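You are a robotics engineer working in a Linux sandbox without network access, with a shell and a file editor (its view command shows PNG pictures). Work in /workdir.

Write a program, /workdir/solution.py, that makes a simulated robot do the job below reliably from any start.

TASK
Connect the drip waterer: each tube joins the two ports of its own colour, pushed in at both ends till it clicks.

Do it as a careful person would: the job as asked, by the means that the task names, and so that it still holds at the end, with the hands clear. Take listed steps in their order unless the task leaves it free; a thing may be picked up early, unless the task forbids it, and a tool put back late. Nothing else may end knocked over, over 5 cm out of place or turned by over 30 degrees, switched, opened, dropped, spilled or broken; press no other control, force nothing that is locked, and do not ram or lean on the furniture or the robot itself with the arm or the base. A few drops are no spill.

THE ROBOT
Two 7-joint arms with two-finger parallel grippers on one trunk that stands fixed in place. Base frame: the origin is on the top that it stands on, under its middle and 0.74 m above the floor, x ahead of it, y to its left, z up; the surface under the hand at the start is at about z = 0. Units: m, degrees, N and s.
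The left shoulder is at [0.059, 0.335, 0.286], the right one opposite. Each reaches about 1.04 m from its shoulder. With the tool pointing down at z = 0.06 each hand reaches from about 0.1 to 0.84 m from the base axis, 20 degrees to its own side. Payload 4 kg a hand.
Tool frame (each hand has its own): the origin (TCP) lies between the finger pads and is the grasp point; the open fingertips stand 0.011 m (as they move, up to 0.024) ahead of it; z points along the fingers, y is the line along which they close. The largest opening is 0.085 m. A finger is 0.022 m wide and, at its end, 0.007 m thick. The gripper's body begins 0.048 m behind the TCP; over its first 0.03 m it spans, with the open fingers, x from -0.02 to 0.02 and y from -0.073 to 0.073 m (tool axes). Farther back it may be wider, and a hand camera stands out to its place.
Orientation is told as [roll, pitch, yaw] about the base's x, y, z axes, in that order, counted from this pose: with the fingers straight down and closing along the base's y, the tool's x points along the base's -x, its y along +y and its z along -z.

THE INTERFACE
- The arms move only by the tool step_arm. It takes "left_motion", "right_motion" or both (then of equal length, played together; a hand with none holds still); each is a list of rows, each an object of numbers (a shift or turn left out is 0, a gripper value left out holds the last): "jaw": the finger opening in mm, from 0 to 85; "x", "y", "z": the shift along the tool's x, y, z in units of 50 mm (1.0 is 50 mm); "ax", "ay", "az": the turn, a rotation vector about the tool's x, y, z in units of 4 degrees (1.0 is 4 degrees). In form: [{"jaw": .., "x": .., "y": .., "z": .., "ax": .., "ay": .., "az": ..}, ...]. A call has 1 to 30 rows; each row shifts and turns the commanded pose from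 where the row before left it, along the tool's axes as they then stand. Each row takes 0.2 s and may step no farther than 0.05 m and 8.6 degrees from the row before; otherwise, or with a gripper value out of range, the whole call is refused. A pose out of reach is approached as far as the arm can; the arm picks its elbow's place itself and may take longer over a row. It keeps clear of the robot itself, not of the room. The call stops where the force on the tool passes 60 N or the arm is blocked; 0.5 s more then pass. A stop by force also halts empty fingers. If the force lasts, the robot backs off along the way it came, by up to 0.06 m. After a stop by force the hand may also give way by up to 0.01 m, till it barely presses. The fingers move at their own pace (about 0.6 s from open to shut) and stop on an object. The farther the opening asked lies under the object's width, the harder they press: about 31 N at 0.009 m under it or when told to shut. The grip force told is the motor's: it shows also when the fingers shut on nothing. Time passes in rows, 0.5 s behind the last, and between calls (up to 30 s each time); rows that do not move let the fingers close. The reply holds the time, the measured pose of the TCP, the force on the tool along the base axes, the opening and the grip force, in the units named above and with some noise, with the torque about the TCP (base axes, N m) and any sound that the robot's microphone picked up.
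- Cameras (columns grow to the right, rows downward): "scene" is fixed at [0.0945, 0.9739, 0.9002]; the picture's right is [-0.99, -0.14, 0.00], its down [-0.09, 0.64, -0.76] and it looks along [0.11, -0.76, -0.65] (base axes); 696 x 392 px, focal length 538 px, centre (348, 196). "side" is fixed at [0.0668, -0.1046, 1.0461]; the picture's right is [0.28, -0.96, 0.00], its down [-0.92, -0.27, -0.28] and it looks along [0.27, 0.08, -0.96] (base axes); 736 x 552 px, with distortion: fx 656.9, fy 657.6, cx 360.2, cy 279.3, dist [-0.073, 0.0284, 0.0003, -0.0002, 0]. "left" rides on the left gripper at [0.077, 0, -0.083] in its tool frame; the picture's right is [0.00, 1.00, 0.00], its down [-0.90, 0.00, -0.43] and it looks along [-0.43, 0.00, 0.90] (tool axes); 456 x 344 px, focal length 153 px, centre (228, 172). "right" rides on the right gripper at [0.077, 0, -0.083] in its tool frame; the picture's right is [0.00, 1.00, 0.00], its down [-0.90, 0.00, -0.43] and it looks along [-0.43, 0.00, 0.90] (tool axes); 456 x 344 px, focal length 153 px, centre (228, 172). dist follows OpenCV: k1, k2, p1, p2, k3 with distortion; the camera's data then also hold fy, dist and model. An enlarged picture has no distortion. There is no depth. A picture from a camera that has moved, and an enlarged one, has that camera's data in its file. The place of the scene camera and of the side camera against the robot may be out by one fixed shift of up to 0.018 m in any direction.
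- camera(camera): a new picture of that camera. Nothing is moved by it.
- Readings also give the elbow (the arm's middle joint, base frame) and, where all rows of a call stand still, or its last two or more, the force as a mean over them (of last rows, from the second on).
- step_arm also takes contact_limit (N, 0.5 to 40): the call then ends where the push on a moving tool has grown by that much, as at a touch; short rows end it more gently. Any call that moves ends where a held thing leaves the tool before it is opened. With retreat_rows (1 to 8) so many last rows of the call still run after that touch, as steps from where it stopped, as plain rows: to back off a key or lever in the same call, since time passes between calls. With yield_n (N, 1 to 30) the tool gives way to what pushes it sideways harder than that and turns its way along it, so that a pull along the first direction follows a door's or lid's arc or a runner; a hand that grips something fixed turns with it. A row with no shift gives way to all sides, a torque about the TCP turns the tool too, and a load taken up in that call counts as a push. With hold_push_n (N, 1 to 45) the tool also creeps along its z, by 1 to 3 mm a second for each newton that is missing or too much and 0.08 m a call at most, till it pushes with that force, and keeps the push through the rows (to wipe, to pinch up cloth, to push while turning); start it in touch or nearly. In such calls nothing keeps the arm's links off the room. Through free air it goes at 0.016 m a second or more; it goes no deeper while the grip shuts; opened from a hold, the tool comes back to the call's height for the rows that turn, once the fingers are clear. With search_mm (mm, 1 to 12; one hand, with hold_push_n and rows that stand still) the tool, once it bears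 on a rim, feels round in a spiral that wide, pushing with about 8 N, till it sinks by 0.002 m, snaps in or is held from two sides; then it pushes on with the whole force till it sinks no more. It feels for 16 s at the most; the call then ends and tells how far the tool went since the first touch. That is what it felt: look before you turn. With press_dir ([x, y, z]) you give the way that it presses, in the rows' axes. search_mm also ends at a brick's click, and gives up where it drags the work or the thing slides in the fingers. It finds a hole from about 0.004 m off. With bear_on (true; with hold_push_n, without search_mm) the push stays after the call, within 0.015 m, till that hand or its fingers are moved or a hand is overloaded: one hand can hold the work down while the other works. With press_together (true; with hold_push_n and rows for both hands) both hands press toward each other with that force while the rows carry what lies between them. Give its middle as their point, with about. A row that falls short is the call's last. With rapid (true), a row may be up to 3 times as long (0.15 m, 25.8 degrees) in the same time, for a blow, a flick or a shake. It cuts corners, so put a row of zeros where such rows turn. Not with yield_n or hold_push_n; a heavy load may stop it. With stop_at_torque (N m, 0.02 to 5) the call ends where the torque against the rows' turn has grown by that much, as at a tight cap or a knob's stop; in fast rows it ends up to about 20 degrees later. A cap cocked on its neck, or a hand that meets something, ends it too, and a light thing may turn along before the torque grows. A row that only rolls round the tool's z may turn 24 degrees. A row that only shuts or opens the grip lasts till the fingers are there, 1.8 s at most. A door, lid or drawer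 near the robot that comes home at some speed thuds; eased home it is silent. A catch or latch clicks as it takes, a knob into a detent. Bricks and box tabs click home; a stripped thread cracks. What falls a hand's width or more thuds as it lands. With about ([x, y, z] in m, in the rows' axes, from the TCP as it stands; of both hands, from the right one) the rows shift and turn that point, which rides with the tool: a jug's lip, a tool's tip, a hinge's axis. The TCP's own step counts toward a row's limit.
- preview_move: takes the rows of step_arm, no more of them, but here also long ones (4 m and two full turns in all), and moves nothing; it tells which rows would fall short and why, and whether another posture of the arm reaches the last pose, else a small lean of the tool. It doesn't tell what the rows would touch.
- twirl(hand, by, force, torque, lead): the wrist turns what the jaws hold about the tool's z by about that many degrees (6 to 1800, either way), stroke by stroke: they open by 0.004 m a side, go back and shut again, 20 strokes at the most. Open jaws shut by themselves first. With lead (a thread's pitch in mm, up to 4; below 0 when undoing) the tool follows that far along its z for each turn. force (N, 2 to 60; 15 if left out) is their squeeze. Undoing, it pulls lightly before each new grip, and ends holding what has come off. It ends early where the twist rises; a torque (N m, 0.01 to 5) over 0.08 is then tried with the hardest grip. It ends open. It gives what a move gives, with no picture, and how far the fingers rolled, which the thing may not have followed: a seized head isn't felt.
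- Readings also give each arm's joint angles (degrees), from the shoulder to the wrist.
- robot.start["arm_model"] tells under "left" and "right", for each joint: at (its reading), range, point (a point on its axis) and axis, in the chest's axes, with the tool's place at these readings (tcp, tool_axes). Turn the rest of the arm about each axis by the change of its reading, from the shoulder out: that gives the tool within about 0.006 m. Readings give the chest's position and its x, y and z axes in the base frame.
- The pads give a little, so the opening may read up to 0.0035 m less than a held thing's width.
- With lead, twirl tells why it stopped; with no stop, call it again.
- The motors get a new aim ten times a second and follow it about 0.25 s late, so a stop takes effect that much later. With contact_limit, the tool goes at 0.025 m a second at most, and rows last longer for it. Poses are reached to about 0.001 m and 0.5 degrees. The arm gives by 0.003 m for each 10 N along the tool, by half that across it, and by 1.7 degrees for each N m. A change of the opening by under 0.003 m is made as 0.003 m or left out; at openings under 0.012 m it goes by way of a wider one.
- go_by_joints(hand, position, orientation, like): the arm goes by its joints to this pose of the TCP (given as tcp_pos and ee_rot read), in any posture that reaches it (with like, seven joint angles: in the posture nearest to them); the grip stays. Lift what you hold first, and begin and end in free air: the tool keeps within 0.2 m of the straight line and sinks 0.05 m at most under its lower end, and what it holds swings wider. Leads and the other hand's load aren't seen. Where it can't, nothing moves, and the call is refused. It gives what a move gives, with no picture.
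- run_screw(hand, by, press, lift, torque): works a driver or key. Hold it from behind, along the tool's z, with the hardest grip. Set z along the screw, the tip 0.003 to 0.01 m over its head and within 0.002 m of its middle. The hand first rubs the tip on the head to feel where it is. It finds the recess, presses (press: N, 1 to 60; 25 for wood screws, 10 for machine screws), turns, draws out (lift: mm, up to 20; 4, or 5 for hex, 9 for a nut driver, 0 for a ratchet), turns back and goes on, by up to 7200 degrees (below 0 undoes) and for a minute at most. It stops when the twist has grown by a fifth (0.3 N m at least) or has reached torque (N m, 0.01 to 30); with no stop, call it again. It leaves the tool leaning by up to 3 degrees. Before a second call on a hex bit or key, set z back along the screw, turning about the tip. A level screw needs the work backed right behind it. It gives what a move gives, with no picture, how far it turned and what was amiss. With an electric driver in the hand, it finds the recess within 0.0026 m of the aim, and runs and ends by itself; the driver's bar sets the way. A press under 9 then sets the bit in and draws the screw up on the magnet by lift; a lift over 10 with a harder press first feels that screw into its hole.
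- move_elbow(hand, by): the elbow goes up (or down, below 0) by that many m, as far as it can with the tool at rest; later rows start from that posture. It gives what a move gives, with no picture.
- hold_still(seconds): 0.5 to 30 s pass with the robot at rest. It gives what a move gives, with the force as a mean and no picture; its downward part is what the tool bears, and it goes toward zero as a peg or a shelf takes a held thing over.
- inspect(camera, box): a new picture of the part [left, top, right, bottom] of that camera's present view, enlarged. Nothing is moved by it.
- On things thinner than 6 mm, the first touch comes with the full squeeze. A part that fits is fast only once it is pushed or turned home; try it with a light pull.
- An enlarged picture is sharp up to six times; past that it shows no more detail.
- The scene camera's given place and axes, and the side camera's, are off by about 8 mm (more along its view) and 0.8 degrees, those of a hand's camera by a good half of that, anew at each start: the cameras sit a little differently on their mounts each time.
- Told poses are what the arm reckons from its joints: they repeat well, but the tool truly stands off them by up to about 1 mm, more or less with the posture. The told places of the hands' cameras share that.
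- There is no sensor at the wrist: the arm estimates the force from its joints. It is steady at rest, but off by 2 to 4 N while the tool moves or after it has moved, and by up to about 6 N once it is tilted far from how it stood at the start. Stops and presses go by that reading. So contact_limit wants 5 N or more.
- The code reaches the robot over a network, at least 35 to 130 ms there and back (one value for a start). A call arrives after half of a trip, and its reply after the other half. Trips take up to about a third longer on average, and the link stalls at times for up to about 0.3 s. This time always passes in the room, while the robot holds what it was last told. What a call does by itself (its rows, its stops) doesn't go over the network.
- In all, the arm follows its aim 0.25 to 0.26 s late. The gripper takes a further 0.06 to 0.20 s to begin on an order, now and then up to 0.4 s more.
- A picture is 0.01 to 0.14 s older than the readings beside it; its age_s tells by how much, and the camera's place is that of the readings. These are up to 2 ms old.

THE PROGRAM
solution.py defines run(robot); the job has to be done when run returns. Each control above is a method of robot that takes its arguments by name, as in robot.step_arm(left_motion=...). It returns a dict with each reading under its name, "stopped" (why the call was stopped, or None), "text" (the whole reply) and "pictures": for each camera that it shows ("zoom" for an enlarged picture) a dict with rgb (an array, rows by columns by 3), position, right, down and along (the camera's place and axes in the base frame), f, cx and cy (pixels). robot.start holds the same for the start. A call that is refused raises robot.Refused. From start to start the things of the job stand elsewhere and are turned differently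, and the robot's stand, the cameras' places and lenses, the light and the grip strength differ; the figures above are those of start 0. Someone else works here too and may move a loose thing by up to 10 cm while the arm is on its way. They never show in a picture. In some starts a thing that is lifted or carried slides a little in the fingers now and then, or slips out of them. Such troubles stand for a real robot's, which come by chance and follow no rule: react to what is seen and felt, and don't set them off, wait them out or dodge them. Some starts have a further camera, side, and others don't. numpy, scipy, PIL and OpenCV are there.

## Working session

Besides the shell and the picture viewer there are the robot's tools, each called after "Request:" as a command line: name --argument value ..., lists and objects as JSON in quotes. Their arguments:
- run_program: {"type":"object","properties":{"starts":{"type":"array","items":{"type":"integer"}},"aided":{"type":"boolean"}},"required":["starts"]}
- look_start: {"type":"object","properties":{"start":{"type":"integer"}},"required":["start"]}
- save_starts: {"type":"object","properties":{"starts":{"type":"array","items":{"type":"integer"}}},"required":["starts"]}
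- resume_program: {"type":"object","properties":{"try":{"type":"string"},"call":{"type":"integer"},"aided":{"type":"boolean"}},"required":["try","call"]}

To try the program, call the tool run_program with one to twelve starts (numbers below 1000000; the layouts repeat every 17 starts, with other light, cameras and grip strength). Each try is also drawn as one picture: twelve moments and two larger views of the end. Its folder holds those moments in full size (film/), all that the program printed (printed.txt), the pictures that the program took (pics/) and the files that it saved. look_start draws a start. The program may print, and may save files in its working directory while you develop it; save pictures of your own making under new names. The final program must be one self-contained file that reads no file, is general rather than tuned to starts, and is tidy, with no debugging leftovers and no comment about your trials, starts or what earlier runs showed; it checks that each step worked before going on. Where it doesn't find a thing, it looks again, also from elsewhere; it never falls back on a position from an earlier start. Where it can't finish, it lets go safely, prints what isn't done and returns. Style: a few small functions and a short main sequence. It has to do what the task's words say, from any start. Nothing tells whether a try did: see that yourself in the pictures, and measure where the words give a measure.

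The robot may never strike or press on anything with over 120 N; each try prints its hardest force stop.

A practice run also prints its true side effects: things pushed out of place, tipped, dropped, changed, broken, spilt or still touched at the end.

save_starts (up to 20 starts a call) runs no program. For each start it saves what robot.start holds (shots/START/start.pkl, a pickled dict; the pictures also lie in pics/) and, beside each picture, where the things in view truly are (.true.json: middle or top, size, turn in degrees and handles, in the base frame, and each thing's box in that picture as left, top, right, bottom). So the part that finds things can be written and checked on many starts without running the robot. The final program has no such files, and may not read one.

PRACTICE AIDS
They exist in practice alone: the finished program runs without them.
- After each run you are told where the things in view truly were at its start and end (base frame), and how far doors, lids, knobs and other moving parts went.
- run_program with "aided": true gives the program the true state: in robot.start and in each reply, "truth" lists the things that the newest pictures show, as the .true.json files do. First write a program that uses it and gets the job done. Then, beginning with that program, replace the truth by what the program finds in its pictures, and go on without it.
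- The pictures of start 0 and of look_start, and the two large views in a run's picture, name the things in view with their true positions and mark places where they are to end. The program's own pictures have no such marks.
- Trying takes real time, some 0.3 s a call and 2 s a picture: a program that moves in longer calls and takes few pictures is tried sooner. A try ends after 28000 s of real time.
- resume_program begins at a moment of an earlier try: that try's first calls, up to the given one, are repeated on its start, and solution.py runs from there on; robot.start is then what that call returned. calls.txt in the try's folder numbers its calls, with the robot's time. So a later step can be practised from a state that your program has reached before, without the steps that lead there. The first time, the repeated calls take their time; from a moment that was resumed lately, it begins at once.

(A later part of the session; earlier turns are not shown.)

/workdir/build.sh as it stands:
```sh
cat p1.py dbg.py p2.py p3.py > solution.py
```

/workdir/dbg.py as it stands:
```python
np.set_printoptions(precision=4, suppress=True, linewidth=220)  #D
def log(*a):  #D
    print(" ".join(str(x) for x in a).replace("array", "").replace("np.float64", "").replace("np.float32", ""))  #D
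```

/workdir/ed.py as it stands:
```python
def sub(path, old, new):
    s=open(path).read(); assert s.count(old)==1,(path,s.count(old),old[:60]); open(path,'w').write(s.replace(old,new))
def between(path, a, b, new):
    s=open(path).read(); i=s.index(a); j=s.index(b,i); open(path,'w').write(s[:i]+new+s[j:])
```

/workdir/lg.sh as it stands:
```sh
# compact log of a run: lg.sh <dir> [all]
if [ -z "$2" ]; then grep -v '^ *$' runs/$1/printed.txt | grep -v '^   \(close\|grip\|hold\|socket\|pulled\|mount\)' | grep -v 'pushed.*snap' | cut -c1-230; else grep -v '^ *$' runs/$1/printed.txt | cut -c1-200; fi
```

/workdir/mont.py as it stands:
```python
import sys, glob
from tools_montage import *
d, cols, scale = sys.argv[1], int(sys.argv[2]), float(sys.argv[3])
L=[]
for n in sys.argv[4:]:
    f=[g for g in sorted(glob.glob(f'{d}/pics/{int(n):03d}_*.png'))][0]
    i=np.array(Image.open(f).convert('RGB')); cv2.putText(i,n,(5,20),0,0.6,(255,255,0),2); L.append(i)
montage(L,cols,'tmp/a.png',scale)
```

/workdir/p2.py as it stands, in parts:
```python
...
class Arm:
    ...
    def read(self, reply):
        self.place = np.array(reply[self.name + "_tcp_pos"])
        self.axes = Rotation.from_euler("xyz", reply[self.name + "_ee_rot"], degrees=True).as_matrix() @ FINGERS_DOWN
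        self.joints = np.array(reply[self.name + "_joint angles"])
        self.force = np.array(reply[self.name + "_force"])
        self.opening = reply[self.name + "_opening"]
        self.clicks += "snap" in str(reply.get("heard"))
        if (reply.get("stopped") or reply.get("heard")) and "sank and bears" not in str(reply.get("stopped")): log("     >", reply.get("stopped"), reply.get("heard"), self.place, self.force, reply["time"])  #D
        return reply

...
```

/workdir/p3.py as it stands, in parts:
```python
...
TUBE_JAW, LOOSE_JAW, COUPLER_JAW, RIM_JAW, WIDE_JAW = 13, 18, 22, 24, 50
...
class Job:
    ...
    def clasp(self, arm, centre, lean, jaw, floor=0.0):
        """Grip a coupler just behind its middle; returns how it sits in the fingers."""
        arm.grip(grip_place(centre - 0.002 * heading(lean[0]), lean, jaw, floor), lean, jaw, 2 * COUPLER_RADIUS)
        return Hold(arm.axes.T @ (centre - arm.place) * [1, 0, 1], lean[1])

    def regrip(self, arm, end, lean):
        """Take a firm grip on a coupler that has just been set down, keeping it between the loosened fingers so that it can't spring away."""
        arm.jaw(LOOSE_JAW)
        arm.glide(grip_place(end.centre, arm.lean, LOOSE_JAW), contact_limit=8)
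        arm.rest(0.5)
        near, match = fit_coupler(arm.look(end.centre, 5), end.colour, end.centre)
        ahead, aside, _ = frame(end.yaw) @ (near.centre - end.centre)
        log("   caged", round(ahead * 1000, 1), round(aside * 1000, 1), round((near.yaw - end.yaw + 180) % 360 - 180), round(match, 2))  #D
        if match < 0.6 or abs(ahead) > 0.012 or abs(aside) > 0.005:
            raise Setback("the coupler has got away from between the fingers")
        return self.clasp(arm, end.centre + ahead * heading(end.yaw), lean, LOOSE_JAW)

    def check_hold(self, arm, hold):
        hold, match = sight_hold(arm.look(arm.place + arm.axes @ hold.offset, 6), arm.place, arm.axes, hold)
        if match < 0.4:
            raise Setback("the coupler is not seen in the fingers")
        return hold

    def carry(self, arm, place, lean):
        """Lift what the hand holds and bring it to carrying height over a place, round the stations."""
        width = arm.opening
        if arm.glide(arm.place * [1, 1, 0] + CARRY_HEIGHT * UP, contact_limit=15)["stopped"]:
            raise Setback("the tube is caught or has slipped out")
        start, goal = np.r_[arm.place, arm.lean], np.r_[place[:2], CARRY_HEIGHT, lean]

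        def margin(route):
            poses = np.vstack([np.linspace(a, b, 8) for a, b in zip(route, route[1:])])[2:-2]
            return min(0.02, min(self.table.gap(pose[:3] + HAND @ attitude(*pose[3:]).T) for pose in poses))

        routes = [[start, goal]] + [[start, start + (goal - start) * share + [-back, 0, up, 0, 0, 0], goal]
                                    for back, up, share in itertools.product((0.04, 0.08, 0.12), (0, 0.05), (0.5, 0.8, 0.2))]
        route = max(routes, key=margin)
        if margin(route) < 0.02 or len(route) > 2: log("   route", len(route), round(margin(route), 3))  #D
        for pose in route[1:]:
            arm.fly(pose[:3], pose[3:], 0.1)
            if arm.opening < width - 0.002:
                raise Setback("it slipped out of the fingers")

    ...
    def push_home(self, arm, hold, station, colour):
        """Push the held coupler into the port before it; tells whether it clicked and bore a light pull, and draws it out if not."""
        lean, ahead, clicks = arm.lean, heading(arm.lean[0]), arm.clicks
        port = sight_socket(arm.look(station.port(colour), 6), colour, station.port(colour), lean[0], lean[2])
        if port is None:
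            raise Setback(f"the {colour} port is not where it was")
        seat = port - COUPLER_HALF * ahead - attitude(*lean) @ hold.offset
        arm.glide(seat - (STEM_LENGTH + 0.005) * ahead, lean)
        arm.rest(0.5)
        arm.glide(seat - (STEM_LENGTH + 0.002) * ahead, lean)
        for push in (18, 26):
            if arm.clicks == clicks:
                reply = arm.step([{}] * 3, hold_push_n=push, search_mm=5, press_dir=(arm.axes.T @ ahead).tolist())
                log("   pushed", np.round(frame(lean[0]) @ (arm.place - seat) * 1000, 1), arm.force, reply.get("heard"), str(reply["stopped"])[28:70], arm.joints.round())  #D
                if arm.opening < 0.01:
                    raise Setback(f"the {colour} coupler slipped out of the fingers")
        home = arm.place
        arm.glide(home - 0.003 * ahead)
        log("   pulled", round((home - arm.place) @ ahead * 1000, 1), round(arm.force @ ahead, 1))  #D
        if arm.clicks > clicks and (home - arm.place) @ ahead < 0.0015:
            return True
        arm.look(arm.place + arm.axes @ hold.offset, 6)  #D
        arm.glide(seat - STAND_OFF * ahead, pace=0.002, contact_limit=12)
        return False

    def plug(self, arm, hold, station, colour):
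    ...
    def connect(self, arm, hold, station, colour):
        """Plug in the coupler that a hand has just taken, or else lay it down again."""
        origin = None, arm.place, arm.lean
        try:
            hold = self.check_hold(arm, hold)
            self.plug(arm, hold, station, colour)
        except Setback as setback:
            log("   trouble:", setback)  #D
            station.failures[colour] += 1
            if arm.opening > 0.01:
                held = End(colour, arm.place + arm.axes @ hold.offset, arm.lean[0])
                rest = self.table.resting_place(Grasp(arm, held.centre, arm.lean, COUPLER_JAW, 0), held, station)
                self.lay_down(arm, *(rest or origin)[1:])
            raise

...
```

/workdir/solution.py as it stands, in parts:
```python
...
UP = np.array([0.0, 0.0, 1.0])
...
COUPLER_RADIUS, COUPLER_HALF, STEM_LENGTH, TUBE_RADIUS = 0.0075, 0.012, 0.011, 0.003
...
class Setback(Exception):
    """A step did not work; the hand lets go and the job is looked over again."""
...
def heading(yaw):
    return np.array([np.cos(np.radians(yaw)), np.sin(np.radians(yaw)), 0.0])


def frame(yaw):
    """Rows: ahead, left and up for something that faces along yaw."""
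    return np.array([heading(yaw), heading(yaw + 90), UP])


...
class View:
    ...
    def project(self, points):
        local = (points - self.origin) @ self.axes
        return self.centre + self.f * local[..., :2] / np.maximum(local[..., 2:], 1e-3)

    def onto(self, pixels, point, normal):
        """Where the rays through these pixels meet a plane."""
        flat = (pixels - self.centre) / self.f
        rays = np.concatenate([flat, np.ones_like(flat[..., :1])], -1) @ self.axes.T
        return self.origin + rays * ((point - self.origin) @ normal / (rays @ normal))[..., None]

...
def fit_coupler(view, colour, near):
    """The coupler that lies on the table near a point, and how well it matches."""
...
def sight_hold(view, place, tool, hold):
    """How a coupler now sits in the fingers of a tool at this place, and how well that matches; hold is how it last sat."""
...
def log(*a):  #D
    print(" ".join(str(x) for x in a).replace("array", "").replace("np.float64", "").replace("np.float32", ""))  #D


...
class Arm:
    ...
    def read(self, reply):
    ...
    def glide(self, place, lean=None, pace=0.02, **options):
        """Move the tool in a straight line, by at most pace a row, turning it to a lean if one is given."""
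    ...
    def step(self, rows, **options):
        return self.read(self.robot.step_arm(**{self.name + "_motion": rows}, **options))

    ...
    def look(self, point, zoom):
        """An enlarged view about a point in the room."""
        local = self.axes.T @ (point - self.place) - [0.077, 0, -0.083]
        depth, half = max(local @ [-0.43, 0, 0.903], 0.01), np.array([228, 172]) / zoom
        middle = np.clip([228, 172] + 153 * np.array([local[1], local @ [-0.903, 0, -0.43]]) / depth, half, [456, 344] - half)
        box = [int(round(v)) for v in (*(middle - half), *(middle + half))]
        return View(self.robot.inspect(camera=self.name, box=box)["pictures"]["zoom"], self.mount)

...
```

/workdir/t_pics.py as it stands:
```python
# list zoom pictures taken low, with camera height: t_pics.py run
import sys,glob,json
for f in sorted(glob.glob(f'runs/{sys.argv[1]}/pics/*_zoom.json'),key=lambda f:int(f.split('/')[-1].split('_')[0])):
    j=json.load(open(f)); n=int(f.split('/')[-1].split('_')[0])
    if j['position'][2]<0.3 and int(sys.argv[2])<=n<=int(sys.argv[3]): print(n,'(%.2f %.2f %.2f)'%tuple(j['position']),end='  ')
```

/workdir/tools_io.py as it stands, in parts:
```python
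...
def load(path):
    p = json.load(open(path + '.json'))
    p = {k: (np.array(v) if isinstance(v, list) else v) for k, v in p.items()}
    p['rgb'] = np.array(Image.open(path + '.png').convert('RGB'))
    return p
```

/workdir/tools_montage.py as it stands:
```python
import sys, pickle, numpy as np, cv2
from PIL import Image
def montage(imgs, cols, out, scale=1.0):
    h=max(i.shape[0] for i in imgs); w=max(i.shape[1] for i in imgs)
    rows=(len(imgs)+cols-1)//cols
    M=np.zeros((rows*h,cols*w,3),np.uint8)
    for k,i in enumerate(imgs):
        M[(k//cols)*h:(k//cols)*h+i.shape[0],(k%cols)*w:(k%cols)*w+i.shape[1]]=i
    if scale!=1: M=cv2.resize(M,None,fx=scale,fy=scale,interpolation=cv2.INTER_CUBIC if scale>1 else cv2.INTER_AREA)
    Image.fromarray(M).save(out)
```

```bash
cd /workdir && cat > tmp/e1.py <<'E'
from ed import *
between('p3.py','        for push in (18, 26):','        home = arm.place','''        reply = arm.step([{}] * 3, hold_push_n=12, search_mm=5, press_dir=(arm.axes.T @ ahead).tolist())
        log("   pushed", np.round(frame(lean[0]) @ (arm.place - seat) * 1000, 1), arm.force, reply.get("heard"), str(reply["stopped"])[28:70], arm.joints.round())  #D
        if arm.clicks == clicks and arm.opening > 0.01:
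            reply = arm.glide(arm.place + 0.008 * ahead, pace=0.001, contact_limit=22)
            log("   shoved", np.round(frame(lean[0]) @ (arm.place - seat) * 1000, 1), arm.force, reply.get("heard"), str(reply["stopped"])[28:70])  #D
        if arm.opening < 0.01:
            raise Setback(f"the {colour} coupler slipped out of the fingers")
''')
sub('p3.py','''        near, match = fit_coupler(arm.look(end.centre, 5), end.colour, end.centre)
''','''        likely = end.centre + 0.005 * heading(end.yaw)
        near, match = fit_coupler(arm.look(likely, 4), end.colour, likely)
''')
sub('p3.py','''abs(ahead) > 0.012 or''','''abs(ahead) > 0.014 or''')
sub('p3.py','''    def carry(self, arm, place, lean):''','''    def secure(self, arm, hold):
        """See how a coupler that is still on the table sits in the fingers, and take it again if it is askew or too far along."""
        centre, axis = arm.place + arm.axes @ hold.offset, heading(arm.lean[0])
        view = arm.look(centre, 6)
        seen, match = sight_hold(view, arm.place, arm.axes, hold)
        ahead = (view.onto(view.project(arm.place + arm.axes @ seen.offset), centre, UP) - centre) @ axis
        if match > 0.58 and abs(ahead) < 0.004:
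            return seen
        log("   again", round(ahead * 1000, 1), round(match, 2))  #D
        return self.check_hold(arm, self.clasp(arm, centre + np.clip(ahead, -0.009, 0.009) * axis, arm.lean, LOOSE_JAW))

    def carry(self, arm, place, lean):''')
sub('p3.py','''            hold = self.check_hold(arm, hold)
            self.plug(''','''            hold = self.secure(arm, hold)
            self.plug(''')
E
PYTHONPATH=. python tmp/e1.py; sh build.sh; python -m pyflakes solution.py 2>&1 | head; python -c "exec(open('solution.py').read())"
```

```text
python3.13: No module named pyflakes
```

Request:
run_program --starts '[86,93]'

```text
start 86: the program ran to its end; ended at 886 s after 559 calls; force stops 0; side effects: none; picture: runs/019_start86/film.png
truly, at the start (base frame, m): red tube middle [0.222, -0.002, 0.003]; red coupler middle [0.22, 0.277, 0.007], turned -2.0 degrees; red coupler middle [0.224, -0.282, 0.007], turned -2.0 degrees; blue tube middle [0.314, 0.079, 0.005]; blue coupler middle [0.286, 0.325, 0.007], turned -9.0 degrees; blue coupler middle [0.412, -0.14, 0.008], turned 134.0 degrees; green tube middle [0.305, -0.12, 0.004]; green coupler middle [0.336, 0.062, 0.007], turned -7.0 degrees; green coupler middle [0.275, -0.302, 0.007], turned -9.0 degrees; yellow tube middle [0.359, -0.189, 0.004]; yellow coupler middle [0.369, -0.035, 0.007], turned -17.0 degrees; yellow coupler middle [0.348, -0.343, 0.007], turned -7.0 degrees; white tube middle [0.368, 0.257, 0.004]; white coupler middle [0.357, 0.401, 0.007], turned 3.0 degrees; white coupler middle [0.378, 0.113, 0.007], turned 3.0 degrees; silver dragon planter middle [0.499, -0.298, 0.077], turned -107.0 degrees
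truly, at the end (base frame, m): red tube middle [0.36, 0.139, 0.019]; red coupler middle [0.461, 0.35, 0.036], turned -76.0 degrees; red coupler middle [0.469, -0.055, 0.036], turned -156.0 degrees; blue tube middle [0.363, 0.114, 0.015]; blue coupler middle [0.477, 0.271, 0.036], turned 98.0 degrees; blue coupler middle [0.469, -0.015, 0.036], turned 93.0 degrees; green tube middle [0.362, -0.196, 0.02]; green coupler middle [0.469, -0.095, 0.036], turned -47.0 degrees; green coupler middle [0.416, -0.316, 0.036], turned -108.0 degrees; yellow tube middle [0.374, -0.18, 0.024]; yellow coupler middle [0.469, -0.135, 0.036], turned -98.0 degrees; yellow coupler middle [0.439, -0.24, 0.036], turned -103.0 degrees; white tube middle [0.394, 0.077, 0.028]; white coupler middle [0.467, 0.143, 0.036], turned -82.0 degrees; white coupler middle [0.469, 0.025, 0.036], turned 91.0 degrees
                                                                                                                                                                                                                                                                                                                                                                                                                                                                                                                                                                                                                                                                                                                                                                                                                                                                                                                                                                                                                                                                                                                                                                                                                                                                                                                                                                                                                                                                                                                                                                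                                                                                                                                                                                                                                                                                                                                                                                                                                                                                                                                                                                                                                                                                                                                                                                                                                                                                                                                                                                                                          
open: []

start 93: the program ran to its end; ended at 1159 s after 719 calls; force stops 0; side effects: none; picture: runs/019_start93/film.png
truly, at the start (base frame, m): red tube middle [0.278, 0.136, 0.003]; red coupler middle [0.225, 0.41, 0.007], turned 12.0 degrees; red coupler middle [0.296, -0.142, 0.007], turned -8.0 degrees; blue tube middle [0.262, -0.067, 0.003]; blue coupler middle [0.262, 0.182, 0.007], turned -2.0 degrees; blue coupler middle [0.262, -0.317, 0.007], turned -2.0 degrees; green tube middle [0.381, -0.145, 0.004]; green coupler middle [0.318, 0.028, 0.007], turned 21.0 degrees; green coupler middle [0.445, -0.317, 0.007], turned 22.0 degrees; yellow tube middle [0.365, -0.189, 0.006]; yellow coupler middle [0.408, -0.041, 0.008], turned 68.0 degrees; yellow coupler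 middle [0.348, -0.342, 0.007], turned -7.0 degrees; white tube middle [0.395, 0.09, 0.004]; white coupler middle [0.36, 0.23, 0.007], turned 9.0 degrees; white coupler middle [0.43, -0.051, 0.007], turned 7.0 degrees; silver dragon planter middle [0.575, -0.286, 0.077], turned -93.0 degrees
truly, at the end (base frame, m): red tube middle [0.368, 0.128, 0.016]; red coupler middle [0.482, 0.342, 0.036], turned -65.0 degrees; red coupler middle [0.469, -0.055, 0.036], turned -91.0 degrees; blue tube middle [0.38, 0.124, 0.015]; blue coupler middle [0.513, 0.269, 0.036], turned 112.0 degrees; blue coupler middle [0.469, -0.015, 0.036], turned -131.0 degrees; green tube middle [0.403, -0.214, 0.023]; green coupler middle [0.469, -0.095, 0.036], turned -55.0 degrees; green coupler middle [0.497, -0.322, 0.036], turned -96.0 degrees; yellow tube middle [0.407, -0.201, 0.026]; yellow coupler middle [0.469, -0.135, 0.036], turned -69.0 degrees; yellow coupler middle [0.502, -0.242, 0.036], turned -96.0 degrees; white tube middle [0.398, 0.081, 0.028]; white coupler middle [0.475, 0.142, 0.036], turned -90.0 degrees; white coupler middle [0.469, 0.025, 0.036], turned -147.0 degrees
                                                                                                                                                                                                                                                                                                                                                                                                                                                                                                                                                                                                                                                                                                                                                                                                                                                                                                                                                                                                                                                                                                                                                                                                                                                     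                                                                                                                                                                                                                                                                                                                                                                                                                                                                                                                                                                                                                                                                                                                                                                                                                                                                                                                                                                                                                                                                                                                                                                                                                                                                                                                                     
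open: []
```

```bash
cd /workdir; for s in 86 93; do echo "== $s"; sh lg.sh 019_start$s | cut -c1-170; grep 'pushed\|shoved' runs/019_start$s/printed.txt | cut -c1-70; done
```

```text
== 86
   canister at [0.4776 0.1436 3.1751] was None 
   left planter at [ 0.4794  0.312  11.8386] was None 
   right planter at [  0.4375  -0.2789 -17.5014] was None 
connect white [0.358  0.3997] to canister left [95. 28.  0.]
connect white [0.374  0.0436] to pump right [-55.  16.   0.]
connect yellow [ 0.3492 -0.3421] to right planter right [-94.  16.   0.]
   pushed [-3.2  0.3 -0.1] [-0.7  1.2  0.8] None ): it sank and bears again, or is held fro [  6.  36. -30. 124.  64.  38.  76.]
     > None snap [ 0.432  -0.2317  0.0561] [-8.8  3.3  0.3] 264.8
   shoved [ 1.5  0.4 -0. ] [-8.8  3.3  0.3] snap 
connect yellow [ 0.3695 -0.0091] to pump left [54. 22.  0.]
   weak survey ['right planter', 'pump', 'left planter'] [('blue', ([ 0.4277, -0.2231]), -69, (0.52)), ('blue', ([ 0.4275, -0.2225]), -69, (0.52)), ('green', ([0.3315, 0.
connect blue [0.297 0.238] to left planter left [101.  16.   0.]
connect blue [ 0.3953 -0.1798] to pump right [-84.  16.   0.]
connect green [ 0.2759 -0.2997] to right planter right [-100.   16.   -8.]
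   pushed [-0.1  0.8  2. ] [-9.8  0.4  0.1] None  [ 18.  38. -14. 121.  52.  48.  90.]
   shoved [1.3 0.8 1.7] [-23.8   5.4   4.3] None 
     > stopped in row 9 (right hand): the force on the tool changed by as much as was asked; the commanded pose now lies on the row's line, as far along as the tool got N
   pushed [-0.6 -0.4 -0.3] [-9.   1.2 -0.7] None  [ 18.  39. -15. 121.  53.  48.  90.]
     > None snap [ 0.4135 -0.3042  0.057 ] [-14.7   5.1  -2. ] 579.4
   shoved [ 3.9 -0.3 -0.3] [-14.7   5.1  -2. ] snap 
connect green [ 0.2784 -0.0067] to pump left [93. 16.  0.]
   pushed [-2.2  0.8  1.8] [ 1.8 -0.8 -1.2] None : it sank and bears again, or is held from [ 41.  49. -19.  85.  35.  46. 105.]
   shoved [-2.   0.8  2. ] [-10.1   2.4   2.6] None 
   pushed [-1.9  0.1  1.9] [ 0.2 -0.3  0.2] None : it sank and bears again, or is held from [ 41.  50. -20.  83.  35.  48. 105.]
   shoved [-1.7  0.   2.1] [-11.1   3.3   4.4] None 
   trouble: the green coupler did not click home
   rest at [ 0.38 -0.1 ] 0 0.11
Setback: the green coupler did not click home
connect green [ 0.3814 -0.0921] to pump left [18. 16.  0.]
   pushed [-3.6 -0.7  0.7] [2.4 0.9 1.2] None : it sank and bears again, or is held from [ 44.  49. -17.  86.  37.  45.  98.]
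     > None snap [ 0.4606 -0.0956  0.0555] [-5.   2.   4.2] 742.0
   shoved [ 0.9 -0.8  0.6] [-5.   2.   4.2] snap 
connect red [0.2204 0.2758] to left planter left [91. 22.  8.]
connect red [ 0.2372 -0.1298] to pump right [-103.   28.    0.]
open: []
   pushed [-0.1 -0.7  1.3] [ 4.1  1.  -1.3] snap : it sank and bears a
   pushed [ 1.5 -0.2  0.9] [-0.2  0.2 -3.1] snap ): it sank and bears 
   pushed [-3.2  0.3 -0.1] [-0.7  1.2  0.8] None ): it sank and bears 
   shoved [ 1.5  0.4 -0. ] [-8.8  3.3  0.3] snap 
   pushed [ 1.5 -1.3  0.2] [ 0.6  0.3 -0.7] snap : it sank and bears a
   pushed [ 2.1 -0.1  0.7] [ 2.5 -1.6  0.2] snap : it sank and bears a
   pushed [0.7 0.1 0.4] [-1.5 -0.1 -3.2] snap ): it sank and bears aga
   pushed [-0.1  0.8  2. ] [-9.8  0.4  0.1] None  [ 18.  38. -14. 121.
   shoved [1.3 0.8 1.7] [-23.8   5.4   4.3] None 
   pushed [-0.6 -0.4 -0.3] [-9.   1.2 -0.7] None  [ 18.  39. -15. 121.
   shoved [ 3.9 -0.3 -0.3] [-14.7   5.1  -2. ] snap 
   pushed [-2.2  0.8  1.8] [ 1.8 -0.8 -1.2] None : it sank and bears a
   shoved [-2.   0.8  2. ] [-10.1   2.4   2.6] None 
   pushed [-1.9  0.1  1.9] [ 0.2 -0.3  0.2] None : it sank and bears a
   shoved [-1.7  0.   2.1] [-11.1   3.3   4.4] None 
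   pushed [-3.6 -0.7  0.7] [2.4 0.9 1.2] None : it sank and bears agai
   shoved [ 0.9 -0.8  0.6] [-5.   2.   4.2] snap 
   pushed [2.2 0.1 1.1] [ 2.9 -0.4  1.4] snap : it sank and bears agai
   pushed [0.4 0.1 1.5] [-0.6 -0.7 -1.7] snap ): it sank and bears aga
== 93
   canister at [ 0.4861  0.1402 -3.601 ] was None 
   left planter at [ 0.5083  0.3074 23.5266] was None 
   right planter at [ 0.5086 -0.2838 -3.5879] was None 
connect white [0.3615 0.2282] to canister left [104.  28.   0.]
connect white [ 0.4409 -0.0406] to pump right [-47.  28.   8.]
     > stopped in row 5 (right hand): the force on the tool changed by as much as was asked; the commanded pose now lies on the row's line, as far along as the tool got N
   down [-2.1097  0.9513 12.1964] [-1.6  0.  -0.4]
Setback: the fingers met something on their way down
   no plan for white [ 0.4418 -0.0425] -45 pump right crowded None
   no plan for white [ 0.4418 -0.0425] -45 pump left crowded None
   rest at [0.4  0.02] -45 0.12
shift white [ 0.4418 -0.0425] -45 left [ 0.4005 -0.0065] [-35.   0.   0.] 13 0
connect white [ 0.3743 -0.0232] to pump right [-54.  16.   0.]
   pushed [-2.8  1.1  0. ] [-2.9  0.9  1.3] None ): it sank and bears again, or is held fro [ 32.  45. -26.  97.  47.  42.  94.]
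     > None snap [0.4608 0.0257 0.0566] [-7.9 -1.7  2.7] 290.7
   shoved [ 1.4  1.1 -0.1] [-7.9 -1.7  2.7] snap 
connect yellow [ 0.347 -0.341] to right planter right [-92.  22.   0.]
connect yellow [ 0.4047 -0.0286] to pump left [62. 16.  0.]
   no plan for blue [0.2628 0.1811] 89 left planter left crowded None
connect blue [ 0.2615 -0.3152] to pump right [-91.  28.  -8.]
   pushed [-0.2  2.1  3.7] [-7.   5.  -8.8] None  [ 32.  44. -30. 109.  73.  45.  68.]
   shoved [0.2 2.1 4.1] [-19.8   1.9  -4.7] None 
     > stopped in row 10 (right hand): the force on the tool changed by as much as was asked; the commanded pose now lies on the row's line, as far along as the tool got 
   pushed [0.6 1.9 5.9] [-5.1  6.8 -8. ] None  [ 35.  43. -27. 111.  76.  44.  63.]
   shoved [1.6 1.8 6.7] [-18.6   4.3  -2.1] None 
     > stopped in row 8 (right hand): the force on the tool changed by as much as was asked; the commanded pose now lies on the row's line, as far along as the tool got N
   trouble: the blue coupler did not click home
   rest at [ 0.4  -0.02] -30 0.17
     > stopped in row 4 (right hand): the force on the tool changed by as much as was asked; the commanded pose now lies on the row's line, as far along as the tool got N
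Setback: the blue coupler did not click home
connect blue [ 0.3994 -0.0213] to pump right [ 2. 16.  0.]
   no plan for blue [0.2615 0.2199] 49 left planter left crowded None
   no plan for blue [0.2615 0.2199] 49 left planter right crowded None
   rest at [0.36 0.2 ] 49 0.16
shift blue [0.2615 0.2199] 49 right [0.2615 0.2199] [-131.   10.    0.] 22 0.0051
connect blue [0.3594 0.1998] to left planter left [43. 16.  0.]
   pushed [-2.7 -0.2  0.3] [-5.9  1.5  0.3] None : it sank and bears again, or is held from [-30.  44. -48. 126.  92.  25.  64.]
     > None snap [0.504  0.2692 0.0557] [-10.5  -0.5   2.6] 707.2
   shoved [ 1.7 -0.4  0.3] [-10.5  -0.5   2.6] snap 
   no plan for green [0.3212 0.0288] 112 pump left crowded None
connect green [ 0.4437 -0.3162] to right planter right [-69.  22.   0.]
connect green [ 0.3333 -0.0386] to pump left [95. 16.  0.]
   pushed [-3.8 -0.6  0.9] [-4.2  3.3  1.9] None : it sank and bears again, or is held from [ 44.  49. -16.  86.  36.  45. 100.]
     > None snap [ 0.4604 -0.0956  0.0564] [-8.3  3.3  4.4] 841.0
   shoved [ 0.6 -0.8  0.9] [-8.3  3.3  4.4] snap 
   no plan for red [0.2273 0.4091] 103 left planter left  None
connect red [ 0.2957 -0.1406] to pump right [-96.  16.   0.]
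   pushed [-1.5  1.   2.1] [-1.8  0.3 -1.4] None ): it sank and bears again, or is held fro [ 30.  44. -22.  99.  42.  47. 103.]
   shoved [-1.3  1.1  2.4] [-15.7  -1.2   3.1] None 
   pushed [-1.6  0.5  1.7] [-1.4  0.4  1. ] None ): it sank and bears again, or is held fro [ 23.  41. -25. 106.  43.  36. 103.]
   shoved [-1.3  0.6  1.9] [-15.3  -1.7   6.5] None 
     > stopped in row 6 (right hand): the force on the tool changed by as much as was asked; the commanded pose now lies on the row's line, as far along as the tool got N
   trouble: the red coupler did not click home
   rest at [ 0.38 -0.06] 0 0.11
     > stopped in row 4 (right hand): the force on the tool changed by as much as was asked; the commanded pose now lies on the row's line, as far along as the tool got N
Setback: the red coupler did not click home
connect red [ 0.3838 -0.0624] to pump right [-8. 28.  0.]
   pushed [-1.8  2.2  0.1] [-6.6  3.2 -6.7] None  [ 26.  43. -33. 114.  78.  44.  64.]
     > None snap [ 0.4565 -0.0532  0.0568] [-13.3  -0.2  -3.6] 1016.1
   shoved [2.4 2.  0.7] [-13.3  -0.2  -3.6] snap 
   no plan for red [0.2305 0.3961] 98 left planter left  None
   no plan for red [0.2305 0.3961] 98 left planter right  None
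   rest at [0.32 0.3 ] 98 0.22
shift red [0.2305 0.3961] 98 left [0.2305 0.3961] [98. 10. 15.] 22 0
     > stopped in row 4 (left hand): the force on the tool changed by as much as was asked; the commanded pose now lies on the row's line, as far along as the tool got No
connect red [0.32 0.3 ] to left planter left [98. 22.  0.] regrip
   caged 7.2 0.4 -13 0.76
   again 5.2 0.74
   pushed [-2.3  0.2  4.3] [-10.3   1.5   2.6] None  [ -7.  36. -30. 128.  84.  37.  65.]
   shoved [-1.4  0.4  4.3] [-21.6  -4.5   5.3] None 
open: []
   pushed [ 0.2 -0.1  1.4] [-2.   2.3  1.4] snap : it sank and bears a
   pushed [-2.8  1.1  0. ] [-2.9  0.9  1.3] None ): it sank and bears 
   shoved [ 1.4  1.1 -0.1] [-7.9 -1.7  2.7] snap 
   pushed [2.4 0.3 0.5] [-1.9 -0.6  0.9] snap ): it sank and bears aga
   pushed [ 0.5 -0.9  1. ] [-2.6  2.3 -0.3] snap : it sank and bears a
   pushed [-0.2  2.1  3.7] [-7.   5.  -8.8] None  [ 32.  44. -30. 109.
   shoved [0.2 2.1 4.1] [-19.8   1.9  -4.7] None 
   pushed [0.6 1.9 5.9] [-5.1  6.8 -8. ] None  [ 35.  43. -27. 111.  7
   shoved [1.6 1.8 6.7] [-18.6   4.3  -2.1] None 
   pushed [1.  0.5 0.6] [-0.7 -0.2 -0.3] snap ): it sank and bears aga
   pushed [-2.7 -0.2  0.3] [-5.9  1.5  0.3] None : it sank and bears a
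   shoved [ 1.7 -0.4  0.3] [-10.5  -0.5   2.6] snap 
   pushed [2.3 0.6 0.5] [-0.4  0.2  0.2] snap ): it sank and bears aga
   pushed [-3.8 -0.6  0.9] [-4.2  3.3  1.9] None : it sank and bears a
   shoved [ 0.6 -0.8  0.9] [-8.3  3.3  4.4] snap 
   pushed [-1.5  1.   2.1] [-1.8  0.3 -1.4] None ): it sank and bears 
   shoved [-1.3  1.1  2.4] [-15.7  -1.2   3.1] None 
   pushed [-1.6  0.5  1.7] [-1.4  0.4  1. ] None ): it sank and bears 
   shoved [-1.3  0.6  1.9] [-15.3  -1.7   6.5] None 
   pushed [-1.8  2.2  0.1] [-6.6  3.2 -6.7] None  [ 26.  43. -33. 114.
   shoved [2.4 2.  0.7] [-13.3  -0.2  -3.6] snap 
   pushed [-2.3  0.2  4.3] [-10.3   1.5   2.6] None  [ -7.  36. -30. 1
   shoved [-1.4  0.4  4.3] [-21.6  -4.5   5.3] None 
   pushed [-1.5 -0.7  1.3] [-0.8  2.5  1. ] snap : it sank and bears a
```

```bash
cd /workdir && cat > tmp/e1.py <<'E'
from ed import *
between('p3.py','        arm.glide(seat - (STEM_LENGTH + 0.002) * ahead, lean)','        home = arm.place','''        arm.glide(seat - (STEM_LENGTH + 0.002) * ahead, lean)
        if arm.glide(seat - 0.005 * ahead, pace=0.001, contact_limit=7)["stopped"] and (seat - arm.place) @ ahead > 0.007:
            log("   rim", np.round(frame(lean[0]) @ (arm.place - seat) * 1000, 1), arm.force)  #D
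            reply = arm.step([{}] * 3, hold_push_n=18, search_mm=5, press_dir=(arm.axes.T @ ahead).tolist())
        else:
            log("   in", np.round(frame(lean[0]) @ (arm.place - seat) * 1000, 1), arm.force)  #D
            beyond = arm.place + ((seat - arm.place) @ ahead + 0.005) * ahead
            if not (reply := arm.glide(beyond, pace=0.0015, contact_limit=24))["stopped"]:
                log("   full", np.round(frame(lean[0]) @ (arm.place - seat) * 1000, 1), arm.force)  #D
                arm.glide(arm.place - (beyond - arm.place) @ ahead * ahead)
        log("   pushed", np.round(frame(lean[0]) @ (arm.place - seat) * 1000, 1), arm.force, "snap" if arm.clicks > clicks else None, str(reply["stopped"])[28:70], arm.joints.round())  #D
        if arm.opening < 0.01:
            raise Setback(f"the {colour} coupler slipped out of the fingers")
''')
sub('p2.py','''if (reply.get("stopped") or reply.get("heard")) and "sank and bears" not in str(reply.get("stopped")): log("     >", reply.get("stopped"),''','''if (reply.get("stopped") or reply.get("heard") not in (None, "snap")) and "sank and bears" not in str(reply.get("stopped")): log("     >", str(reply.get("stopped"))[:80],''')
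E
PYTHONPATH=. python tmp/e1.py; sh build.sh; python -c "exec(open('solution.py').read())"
```

```text
(no output)
```

Request:
run_program --starts '[86,93]'

```text
start 86: the program ran to its end; ended at 765 s after 522 calls; force stops 1, the hardest at 60 N; side effects: none; picture: runs/020_start86/film.png
truly, at the start (base frame, m): red tube middle [0.222, -0.002, 0.003]; red coupler middle [0.22, 0.277, 0.007], turned -2.0 degrees; red coupler middle [0.224, -0.282, 0.007], turned -2.0 degrees; blue tube middle [0.314, 0.079, 0.005]; blue coupler middle [0.286, 0.325, 0.007], turned -9.0 degrees; blue coupler middle [0.412, -0.14, 0.008], turned 134.0 degrees; green tube middle [0.305, -0.12, 0.004]; green coupler middle [0.336, 0.062, 0.007], turned -7.0 degrees; green coupler middle [0.275, -0.302, 0.007], turned -9.0 degrees; yellow tube middle [0.359, -0.189, 0.004]; yellow coupler middle [0.369, -0.035, 0.007], turned -17.0 degrees; yellow coupler middle [0.348, -0.343, 0.007], turned -7.0 degrees; white tube middle [0.368, 0.257, 0.004]; white coupler middle [0.357, 0.401, 0.007], turned 3.0 degrees; white coupler middle [0.378, 0.113, 0.007], turned 3.0 degrees; silver dragon planter middle [0.499, -0.298, 0.077], turned -107.0 degrees
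truly, at the end (base frame, m): red tube middle [0.36, 0.14, 0.016]; red coupler middle [0.461, 0.35, 0.036], turned -81.0 degrees; red coupler middle [0.469, -0.055, 0.036], turned 24.0 degrees; blue tube middle [0.362, 0.116, 0.014]; blue coupler middle [0.478, 0.271, 0.036], turned 103.0 degrees; blue coupler middle [0.469, -0.014, 0.035], turned 82.0 degrees; green tube middle [0.362, -0.194, 0.019]; green coupler middle [0.47, -0.095, 0.036], turned 114.0 degrees; green coupler middle [0.415, -0.314, 0.036], turned -107.0 degrees; yellow tube middle [0.374, -0.178, 0.024]; yellow coupler middle [0.47, -0.135, 0.036], turned -170.0 degrees; yellow coupler middle [0.439, -0.237, 0.036], turned -105.0 degrees; white tube middle [0.394, 0.078, 0.027]; white coupler middle [0.467, 0.144, 0.036], turned -89.0 degrees; white coupler middle [0.469, 0.025, 0.036], turned 91.0 degrees
                                                                                                                                                                                                                                                                                                                                                                                                                                                                                                                                                                                                                                                                                                                                                                                                                                                                                                                                                                                                                                                                                                                                                                                                                                                                                                                                                                                                                                                                                                                                                                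                                                                                                                                                                                                                                                                                                                                                                                                                                                                                                                                                                                                                                                                                                                                                                                                                                                                                                                                                                                                                          
open: []

start 93: the program ran to its end; ended at 844 s after 579 calls; force stops 0; side effects: none; picture: runs/020_start93/film.png
truly, at the start (base frame, m): red tube middle [0.278, 0.136, 0.003]; red coupler middle [0.225, 0.41, 0.007], turned 12.0 degrees; red coupler middle [0.296, -0.142, 0.007], turned -8.0 degrees; blue tube middle [0.262, -0.067, 0.003]; blue coupler middle [0.262, 0.182, 0.007], turned -2.0 degrees; blue coupler middle [0.262, -0.317, 0.007], turned -2.0 degrees; green tube middle [0.381, -0.145, 0.004]; green coupler middle [0.318, 0.028, 0.007], turned 21.0 degrees; green coupler middle [0.445, -0.317, 0.007], turned 22.0 degrees; yellow tube middle [0.365, -0.189, 0.006]; yellow coupler middle [0.408, -0.041, 0.008], turned 68.0 degrees; yellow coupler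 middle [0.348, -0.342, 0.007], turned -7.0 degrees; white tube middle [0.395, 0.09, 0.004]; white coupler middle [0.36, 0.23, 0.007], turned 9.0 degrees; white coupler middle [0.43, -0.051, 0.007], turned 7.0 degrees; silver dragon planter middle [0.575, -0.286, 0.077], turned -93.0 degrees
truly, at the end (base frame, m): red tube middle [0.368, 0.128, 0.015]; red coupler middle [0.482, 0.341, 0.036], turned -70.0 degrees; red coupler middle [0.469, -0.055, 0.036], turned -88.0 degrees; blue tube middle [0.38, 0.123, 0.015]; blue coupler middle [0.514, 0.268, 0.036], turned 113.0 degrees; blue coupler middle [0.469, -0.015, 0.036], turned 68.0 degrees; green tube middle [0.404, -0.215, 0.02]; green coupler middle [0.469, -0.095, 0.036], turned -163.0 degrees; green coupler middle [0.497, -0.322, 0.036], turned -90.0 degrees; yellow tube middle [0.408, -0.201, 0.026]; yellow coupler middle [0.469, -0.135, 0.036], turned -34.0 degrees; yellow coupler middle [0.502, -0.242, 0.036], turned -91.0 degrees; white tube middle [0.399, 0.081, 0.024]; white coupler middle [0.475, 0.142, 0.036], turned -99.0 degrees; white coupler middle [0.469, 0.025, 0.035], turned 7.0 degrees
                                                                                                                                                                                                                                                                                                                                                                                                                                                                                                                                                                                                                                                                                                                                                                                                                                                                                                                                                                                                                                                                                                                                                                                                                                                          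                                                                                                                                                                                                                                                                                                                                                                                                                                                                                                                                                                                                                                                                                                                                                                                                                                                                                                                                                                                                                                                                                                                                                                                                                                                                                                                                
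open: []
```

```bash
cd /workdir; for s in 86 93; do echo "== $s"; grep '^connect\|Setback\|again\|  rim \|  in \|full\|pushed\|pulled' runs/020_start$s/printed.txt | cut -c1-62 | sed 's/^connect \([a-z]*\) .* to \(.*\)/\n\1 \2/' | tr -s ' ' | tr '\n' '|' | sed 's/||/\n/g'; echo; done
```

```text
== 86
|white canister left [95. 28. 0.]| in [-7.6 -0. 0. ] [-1.9 1.2 0.2]| full [ 0.3 -0.4 0. ] [-10.7 2.9 5.3]| pushed [ 0.2 -0.4 -0.2] [-3.1 1.5 1.9] snap [ 25. 40. -| pulled 0.1 2.9
white pump right [-55. 16. 0.]| rim [-7.2 0.1 -0.8] [-2.1 1.7 -1.9]| pushed [1.7 0.8 0. ] [-2.5 -0.4 -2.5] snap ): it sank and b| pulled 0.1 3.2
yellow right planter right [-94. | in [-7. -0.3 -0.7] [-4.9 2.6 -1.6]| full [ 1.8 -0.1 -0.9] [-10.1 3.7 0.5]| pushed [ 1.7 -0.1 -0.9] [-3.6 2.7 -1.7] snap [ 8. 36. -| pulled 0.1 0.9
yellow pump left [61. 22. 0.]| in [-7.5 -0.1 -0. ] [-0.1 1.1 1.9]| full [0.1 0.1 0.4] [-8.8 2.5 4.9]| pushed [-0. 0.1 0.2] [-1.2 0.2 2.6] snap [ 50. 50. -| pulled 0.1 2.0
blue left planter left [102. 16. | in [-7.1 0.1 0. ] [-3.4 0.4 1.4]| full [1. 0.3 0.1] [-10.1 0.2 4. ]| pushed [0.9 0.3 0. ] [-2.5 0.7 1.4] snap [-25. 40. -44.| pulled 0.0 1.3
blue pump right [-85. 16. 0.]| in [-6.8 0.5 -0.3] [-5.2 -2.9 -2.1]| full [ 0.8 0.3 -0.1] [-12.8 -4.1 4. ]| pushed [ 0.7 0.3 -0.2] [-5.8 -2.9 1.7] snap [ 31. 44. -| pulled 0.0 -0.4
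green right planter right [-100. | in [-6.5 -0.1 -0.5] [-3.7 0.2 -0.1]| full [ 1.7 -0.1 -0.3] [-12.1 3.6 2.3]| pushed [ 1.6 -0.1 -0.4] [-7.7 1.9 1.1] snap [ 20. 37. -| pulled 0.2 0.8
green pump left [79. 16. 0.] regrip|Setback: the coupler has got away from between the fingers
green pump left [82. 16. 0.]| in [-6.8 -0.2 -0.1] [-2.8 0.1 0.8]| full [ 1. -0.3 -0. ] [-7.4 2.7 3.1]| pushed [ 0.9 -0.2 -0.1] [-1.8 1. 1.4] snap [ 44. 48. -| pulled 0.1 2.5
red left planter left [90. 22. 8.]| in [-6.8 0.6 0.2] [-0.4 0.4 1.5]| full [0. 0.4 0.1] [-9.9 -2.9 4.9]| pushed [-0.1 0.4 -0.1] [-1. -0.4 1.7] snap [ 12. 38. -| pulled 0.3 5.0
red pump right [-102. 28. 0.| in [-7.1 0.4 0.2] [-5.4 0.7 -2.2]| full [-0.5 0.4 0.4] [-15.1 -3.4 3. ]| pushed [-0.6 0.4 0.3] [-6.3 -0.1 -1.1] snap [ 26. 42. -| pulled 0.2 -1.0|
== 93
|white canister left [104. 28. 0.| in [-7. -0.2 0.5] [-8.4 1.9 2.3]| full [-1.3 -0.1 0.7] [-19.5 3.4 6.6]| pushed [-1.5 -0.1 0.5] [-6.9 1.7 2.6] snap [ 17. 41. -| pulled 0.2 0.3
white pump right [-57. 16. 0.]| in [-8. 0.2 -1. ] [-3.7 0.9 0.4]| full [ 0.2 0.2 -0.7] [-12.8 -2.7 3.6]| pushed [ 0.1 0.2 -0.9] [-5.8 -2.1 2.9] snap [ 32. 45. -| pulled 0.2 -0.2
yellow right planter right [-90. | in [-5.7 -0.1 -0.2] [-4. 1.8 2.4]| full [ 0.7 -0. -0.2] [-11.9 0. 4.8]| pushed [ 0.6 0.1 -0.3] [-3.6 -0.2 0.9] snap [ -1. 40. -| pulled 0.2 3.5
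yellow pump left [62. 16. 0.]| rim [-10.9 0.3 0.2] [1.8 4.6 0.5]| pushed [-0. -0.1 1.3] [-2.3 3.3 1.7] snap : it sank and| pulled 0.1 3.0
blue pump right [-90. 28. -8.]| in [-7.6 0.1 -0.2] [-4.8 -1. 0.3]| full [ 1.1 0.2 -1.6] [-12.5 -1.8 3.8]| pushed [ 1. 0.2 -1.7] [-6.8 -0.7 2. ] snap [ 32. 43. -| pulled 0.2 -2.0
blue left planter left [72. 22. 0.| rim [-8.2 -0.1 -0.5] [-2.6 1.7 2.5]| pushed [ 1.5 -0.1 0.4] [-2.7 2.2 -0.3] snap : it sank and| pulled 0.1 3.1
green right planter right [-70. | in [-6.3 0. -0.5] [ 0.2 0.3 -0.8]| full [ 0.6 0.2 -0.2] [-7.6 1.7 3.1]| pushed [ 0.4 0.2 -0.4] [-0.7 -0.7 0.2] snap [ 11. 40. -| pulled 0.2 5.6
green pump left [85. 16. 0.]| in [-6.2 -0. -0.3] [-6.5 4.4 1.7]| full [ 0.5 -0.2 -0.3] [-11.8 4.2 5.5]| pushed [ 0.3 -0.2 -0.4] [-5.1 3.2 3.9] snap [ 45. 48. -| pulled 0.1 2.7
red pump right [-96. 16. 0.]| in [-6.9 0.4 -0.4] [-4.7 0. 0.8]| full [ 1.2 0.4 -0.3] [-11. 0.7 4.2]| pushed [ 1.1 0.4 -0.4] [-5.6 1.1 2.4] snap [ 33. 42. -| pulled 0.1 1.2
red left planter left [101. 28. 0.] re| in [-7.1 0. 0. ] [-5.7 1.6 2.5]| full [-2.9 0.3 -1.5] [-22.8 -5.7 6. ]| pushed [-3. 0.6 -1.4] [-8.9 -0.1 1.7] None [ 19. 42. -| pulled 0.1 -2.1| in [-6.9 -0.2 -0.5] [-4.6 0.5 -0.3]| full [-0.5 -0.3 -0. ] [-15.1 -3.5 3.5]| pushed [-0.6 -0.3 -0.1] [-6.6 -0.4 0. ] snap [ 14. 38. -| pulled 0.2 0.6|
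```

```bash
cd /workdir && sh lg.sh 020_start86 | grep -v '^   \(in\|full\|rim\)' | cut -c1-200; sh lg.sh 020_start93 | grep -v '^   \(in\|full\|rim\)' | cut -c1-200 | tail -12
```

```text
   canister at [0.4776 0.1437 3.3539] was None 
   left planter at [ 0.4796  0.3122 11.7196] was None 
   right planter at [  0.4372  -0.2789 -17.5896] was None 
connect white [0.3582 0.4001] to canister left [95. 28.  0.]
connect white [0.3751 0.0435] to pump right [-55.  16.   0.]
     > stopped in row 9 (right hand): the force on the tool changed by as much as was a None [0.4522 0.0253 0.0557] [-2.1  1.7 -1.9] 194.6
connect yellow [ 0.3492 -0.3421] to right planter right [-94.  16.   0.]
connect yellow [ 0.3833 -0.0254] to pump left [61. 22.  0.]
connect blue [0.298  0.2534] to left planter left [102.  16.   0.]
connect blue [ 0.3919 -0.1808] to pump right [-85.  16.   0.]
connect green [ 0.2755 -0.2998] to right planter right [-100.   16.   -8.]
   no plan for green [0.3352 0.0048] 79 pump left crowded None
   no plan for green [0.3352 0.0048] 79 pump right crowded None
   rest at [ 0.34 -0.04] 79 0.06
shift green [0.3352 0.0048] 79 left [0.3352 0.0048] [79.  0.  0.] 22 0.0051
     > stopped in row 1 (left hand): the force on the tool passed its limit at 60 N (th None [0.3373 0.0007 0.039 ] [ 5.  -0.2  7.1] 549.2
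connect green [ 0.34 -0.04] to pump left [79. 16.  0.] regrip
   caged 15.3 7.0 47 0.1
Setback: the coupler has got away from between the fingers
connect green [0.3152 0.0022] to pump left [82. 16.  0.]
connect red [0.2202 0.2757] to left planter left [90. 22.  8.]
connect red [ 0.2363 -0.1296] to pump right [-102.   28.    0.]
open: []
connect green [ 0.3596 -0.0387] to pump left [85. 16.  0.]
   no plan for red [0.227  0.4092] 103 left planter left  None
connect red [ 0.2952 -0.1403] to pump right [-96.  16.   0.]
   no plan for red [0.23   0.3968] 101 left planter left  None
   no plan for red [0.23   0.3968] 101 left planter right  None
   rest at [0.3 0.3] 101 0.21
shift red [0.23   0.3968] 101 left [0.23   0.3968] [101.  10.  15.] 22 0
     > stopped in row 4 (left hand): the force on the tool changed by as much as was as None [0.3018 0.2971 0.0317] [-0.5  2.4  4. ] 780.0
connect red [0.3 0.3] to left planter left [101.  28.   0.] regrip
   caged 5.7 0.7 -6 0.74
   pushed [-3.   0.6 -1.4] [-8.9 -0.1  1.7] None  [ 19.  42. -12. 125.  78.  46.  63.]
open: []
```

```bash
cd /workdir && sh lg.sh 020_start86 all | grep -A8 '^shift green' | cut -c1-200; awk '$2>535 && $2<562' runs/020_start86/calls.txt | tr '\n' ';'; python t_pics.py 020_start86 370 420; grep -h -A4 '^shift.*0.0051' runs/01[78]*/printed.txt runs/019*/printed.txt runs/020*/printed.txt | grep 'grip\|down \|limit' | cut -c1-120
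```

```text
shift green [0.3352 0.0048] 79 left [0.3352 0.0048] [79.  0.  0.] 22 0.0051
   close [0.11   0.8179] -2.0 0.83
     > stopped in row 1 (left hand): the force on the tool passed its limit at 60 N (th None [0.3373 0.0007 0.039 ] [ 5.  -0.2  7.1] 549.2
   grip 0.0124 [ 0.3 -0.1  1.8] [ 5.  -0.2  7.1]
connect green [ 0.34 -0.04] to pump left [79. 16.  0.] regrip
   caged 15.3 7.0 47 0.1
Setback: the coupler has got away from between the fingers
connect green [0.3152 0.0022] to pump left [82. 16.  0.]
   close [-0.338  -0.5705] -0.4 0.94
363 536.3 s step_arm;364 538.0 s go_by_joints;365 539.2 s hold_still;366 539.3 s inspect;367 540.9 s step_arm;368 543.9 s step_arm;369 545.0 s hold_still;370 546.8 s step_arm;371 547.9 s hold_still;372 549.2 s step_arm;373 552.4 s step_arm;374 553.9 s go_by_joints;375 557.5 s step_arm;376 559.0 s step_arm;377 559.9 s step_arm;378 561.0 s hold_still;379 561.1 s inspect;371 (0.30 -0.20 0.09)  378 (0.30 -0.24 0.11)  379 (0.30 -0.24 0.11)  410 (0.32 -0.07 0.18)     grip 0.0147 [-0.8 -0.4  0.1] [-0.8 -0.3 -1.2]
connect green [ 0.34 -0.2 ] to pump left [78. 16.  0.] regrip
   down [0.12   1.0214 5.6545] [1.9 0.8 0.3]
   grip 0.0147 [-0.2  0.2 -0.4] [1.6 0.5 0.5]
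connect blue [ 0.32 -0.08] to pump right [-72.  16.   0.] regrip
   grip 0.0147 [-0.2 -0.3  0.5] [-0.9 -1.3  0. ]
connect white [0.36 0.16] to canister left [70. 28.  0.] regrip
   grip 0.0149 [-0.4 -0.5 -0.5] [-0.8  0.   0.1]
connect white [0.32 0.2 ] to canister left [83. 28.  0.] regrip
   grip 0.0151 [-0.5 -0.   0. ] [-0.4  1.2  0.1]
connect white [0.36 0.2 ] to canister left [90. 28. -8.] regrip
   grip 0.0149 [ 0.5  0.  -0.1] [-0.5  0.5 -0.1]
connect blue [ 0.36 -0.08] to pump right [-80.  16.   0.] regrip
   grip 0.015 [ 0.5  0.8 -0.6] [1.2 0.  1.3]
connect yellow [ 0.4  -0.14] to pump left [97. 16.  0.] regrip
   grip 0.0148 [ 0.4  0.6 -0.5] [-1.7  1.3  0.7]
connect yellow [ 0.32 -0.1 ] to pump left [119.  16.   0.] regrip
   down [0.0489 0.0824 8.4   ] [ 0.7 -0.2  3.2]
   down [-0.1432  0.1936  5.5545] [0.3 0.4 2.3]
   down [0.7449 1.9739 8.6545] [0.7 0.3 5. ]
   grip 0.0147 [ 0.  -0.1 -0. ] [0.6 0.6 0.8]
     > stopped in row 1 (left hand): the force on the tool passed its limit at 60 N (th None [0.3373 0.0007 0.039 ] [ 5.
   grip 0.0124 [ 0.3 -0.1  1.8] [ 5.  -0.2  7.1]
connect green [ 0.34 -0.04] to pump left [79. 16.  0.] regrip
   grip 0.0147 [ 0.2  0.  -0.6] [-0.7  0.9  0.6]
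```

```bash
cd /workdir && python t_pics.py 020_start86 200 370; python - <<'E'
import glob,json
for f in sorted(glob.glob('runs/020_start86/pics/*_zoom.json'),key=lambda f:int(f.split('/')[-1].split('_')[0])):
    j=json.load(open(f)); n=int(f.split('/')[-1].split('_')[0])
    if 380<n<470 and j['position'][2]<0.3: print(n,j['position'],j['f'])
E
```

```text
230 (0.33 -0.12 0.14)  237 (0.33 -0.13 0.08)  244 (0.33 -0.13 0.10)  245 (0.33 -0.13 0.10)  274 (0.32 0.15 0.15)  281 (0.32 0.15 0.08)  288 (0.35 0.25 0.11)  289 (0.35 0.25 0.11)  321 (0.38 -0.08 0.15)  329 (0.37 -0.08 0.09)  335 (0.32 -0.01 0.09)  336 (0.32 -0.01 0.09)  364 (0.30 -0.20 0.15)  410 [0.3205, -0.0713, 0.1778] 763.5
424 [0.3265, -0.116, 0.1101] 612.6
444 [0.3002, -0.0999, 0.1508] 763.5
451 [0.2993, -0.1018, 0.0855] 918.9
457 [0.3367, -0.0958, 0.1117] 918.9
458 [0.3367, -0.0958, 0.1117] 918.9
```

```bash
cd /workdir && python mont.py runs/020_start86 3 1.0 410 424 444
```

```text
(no output)
```

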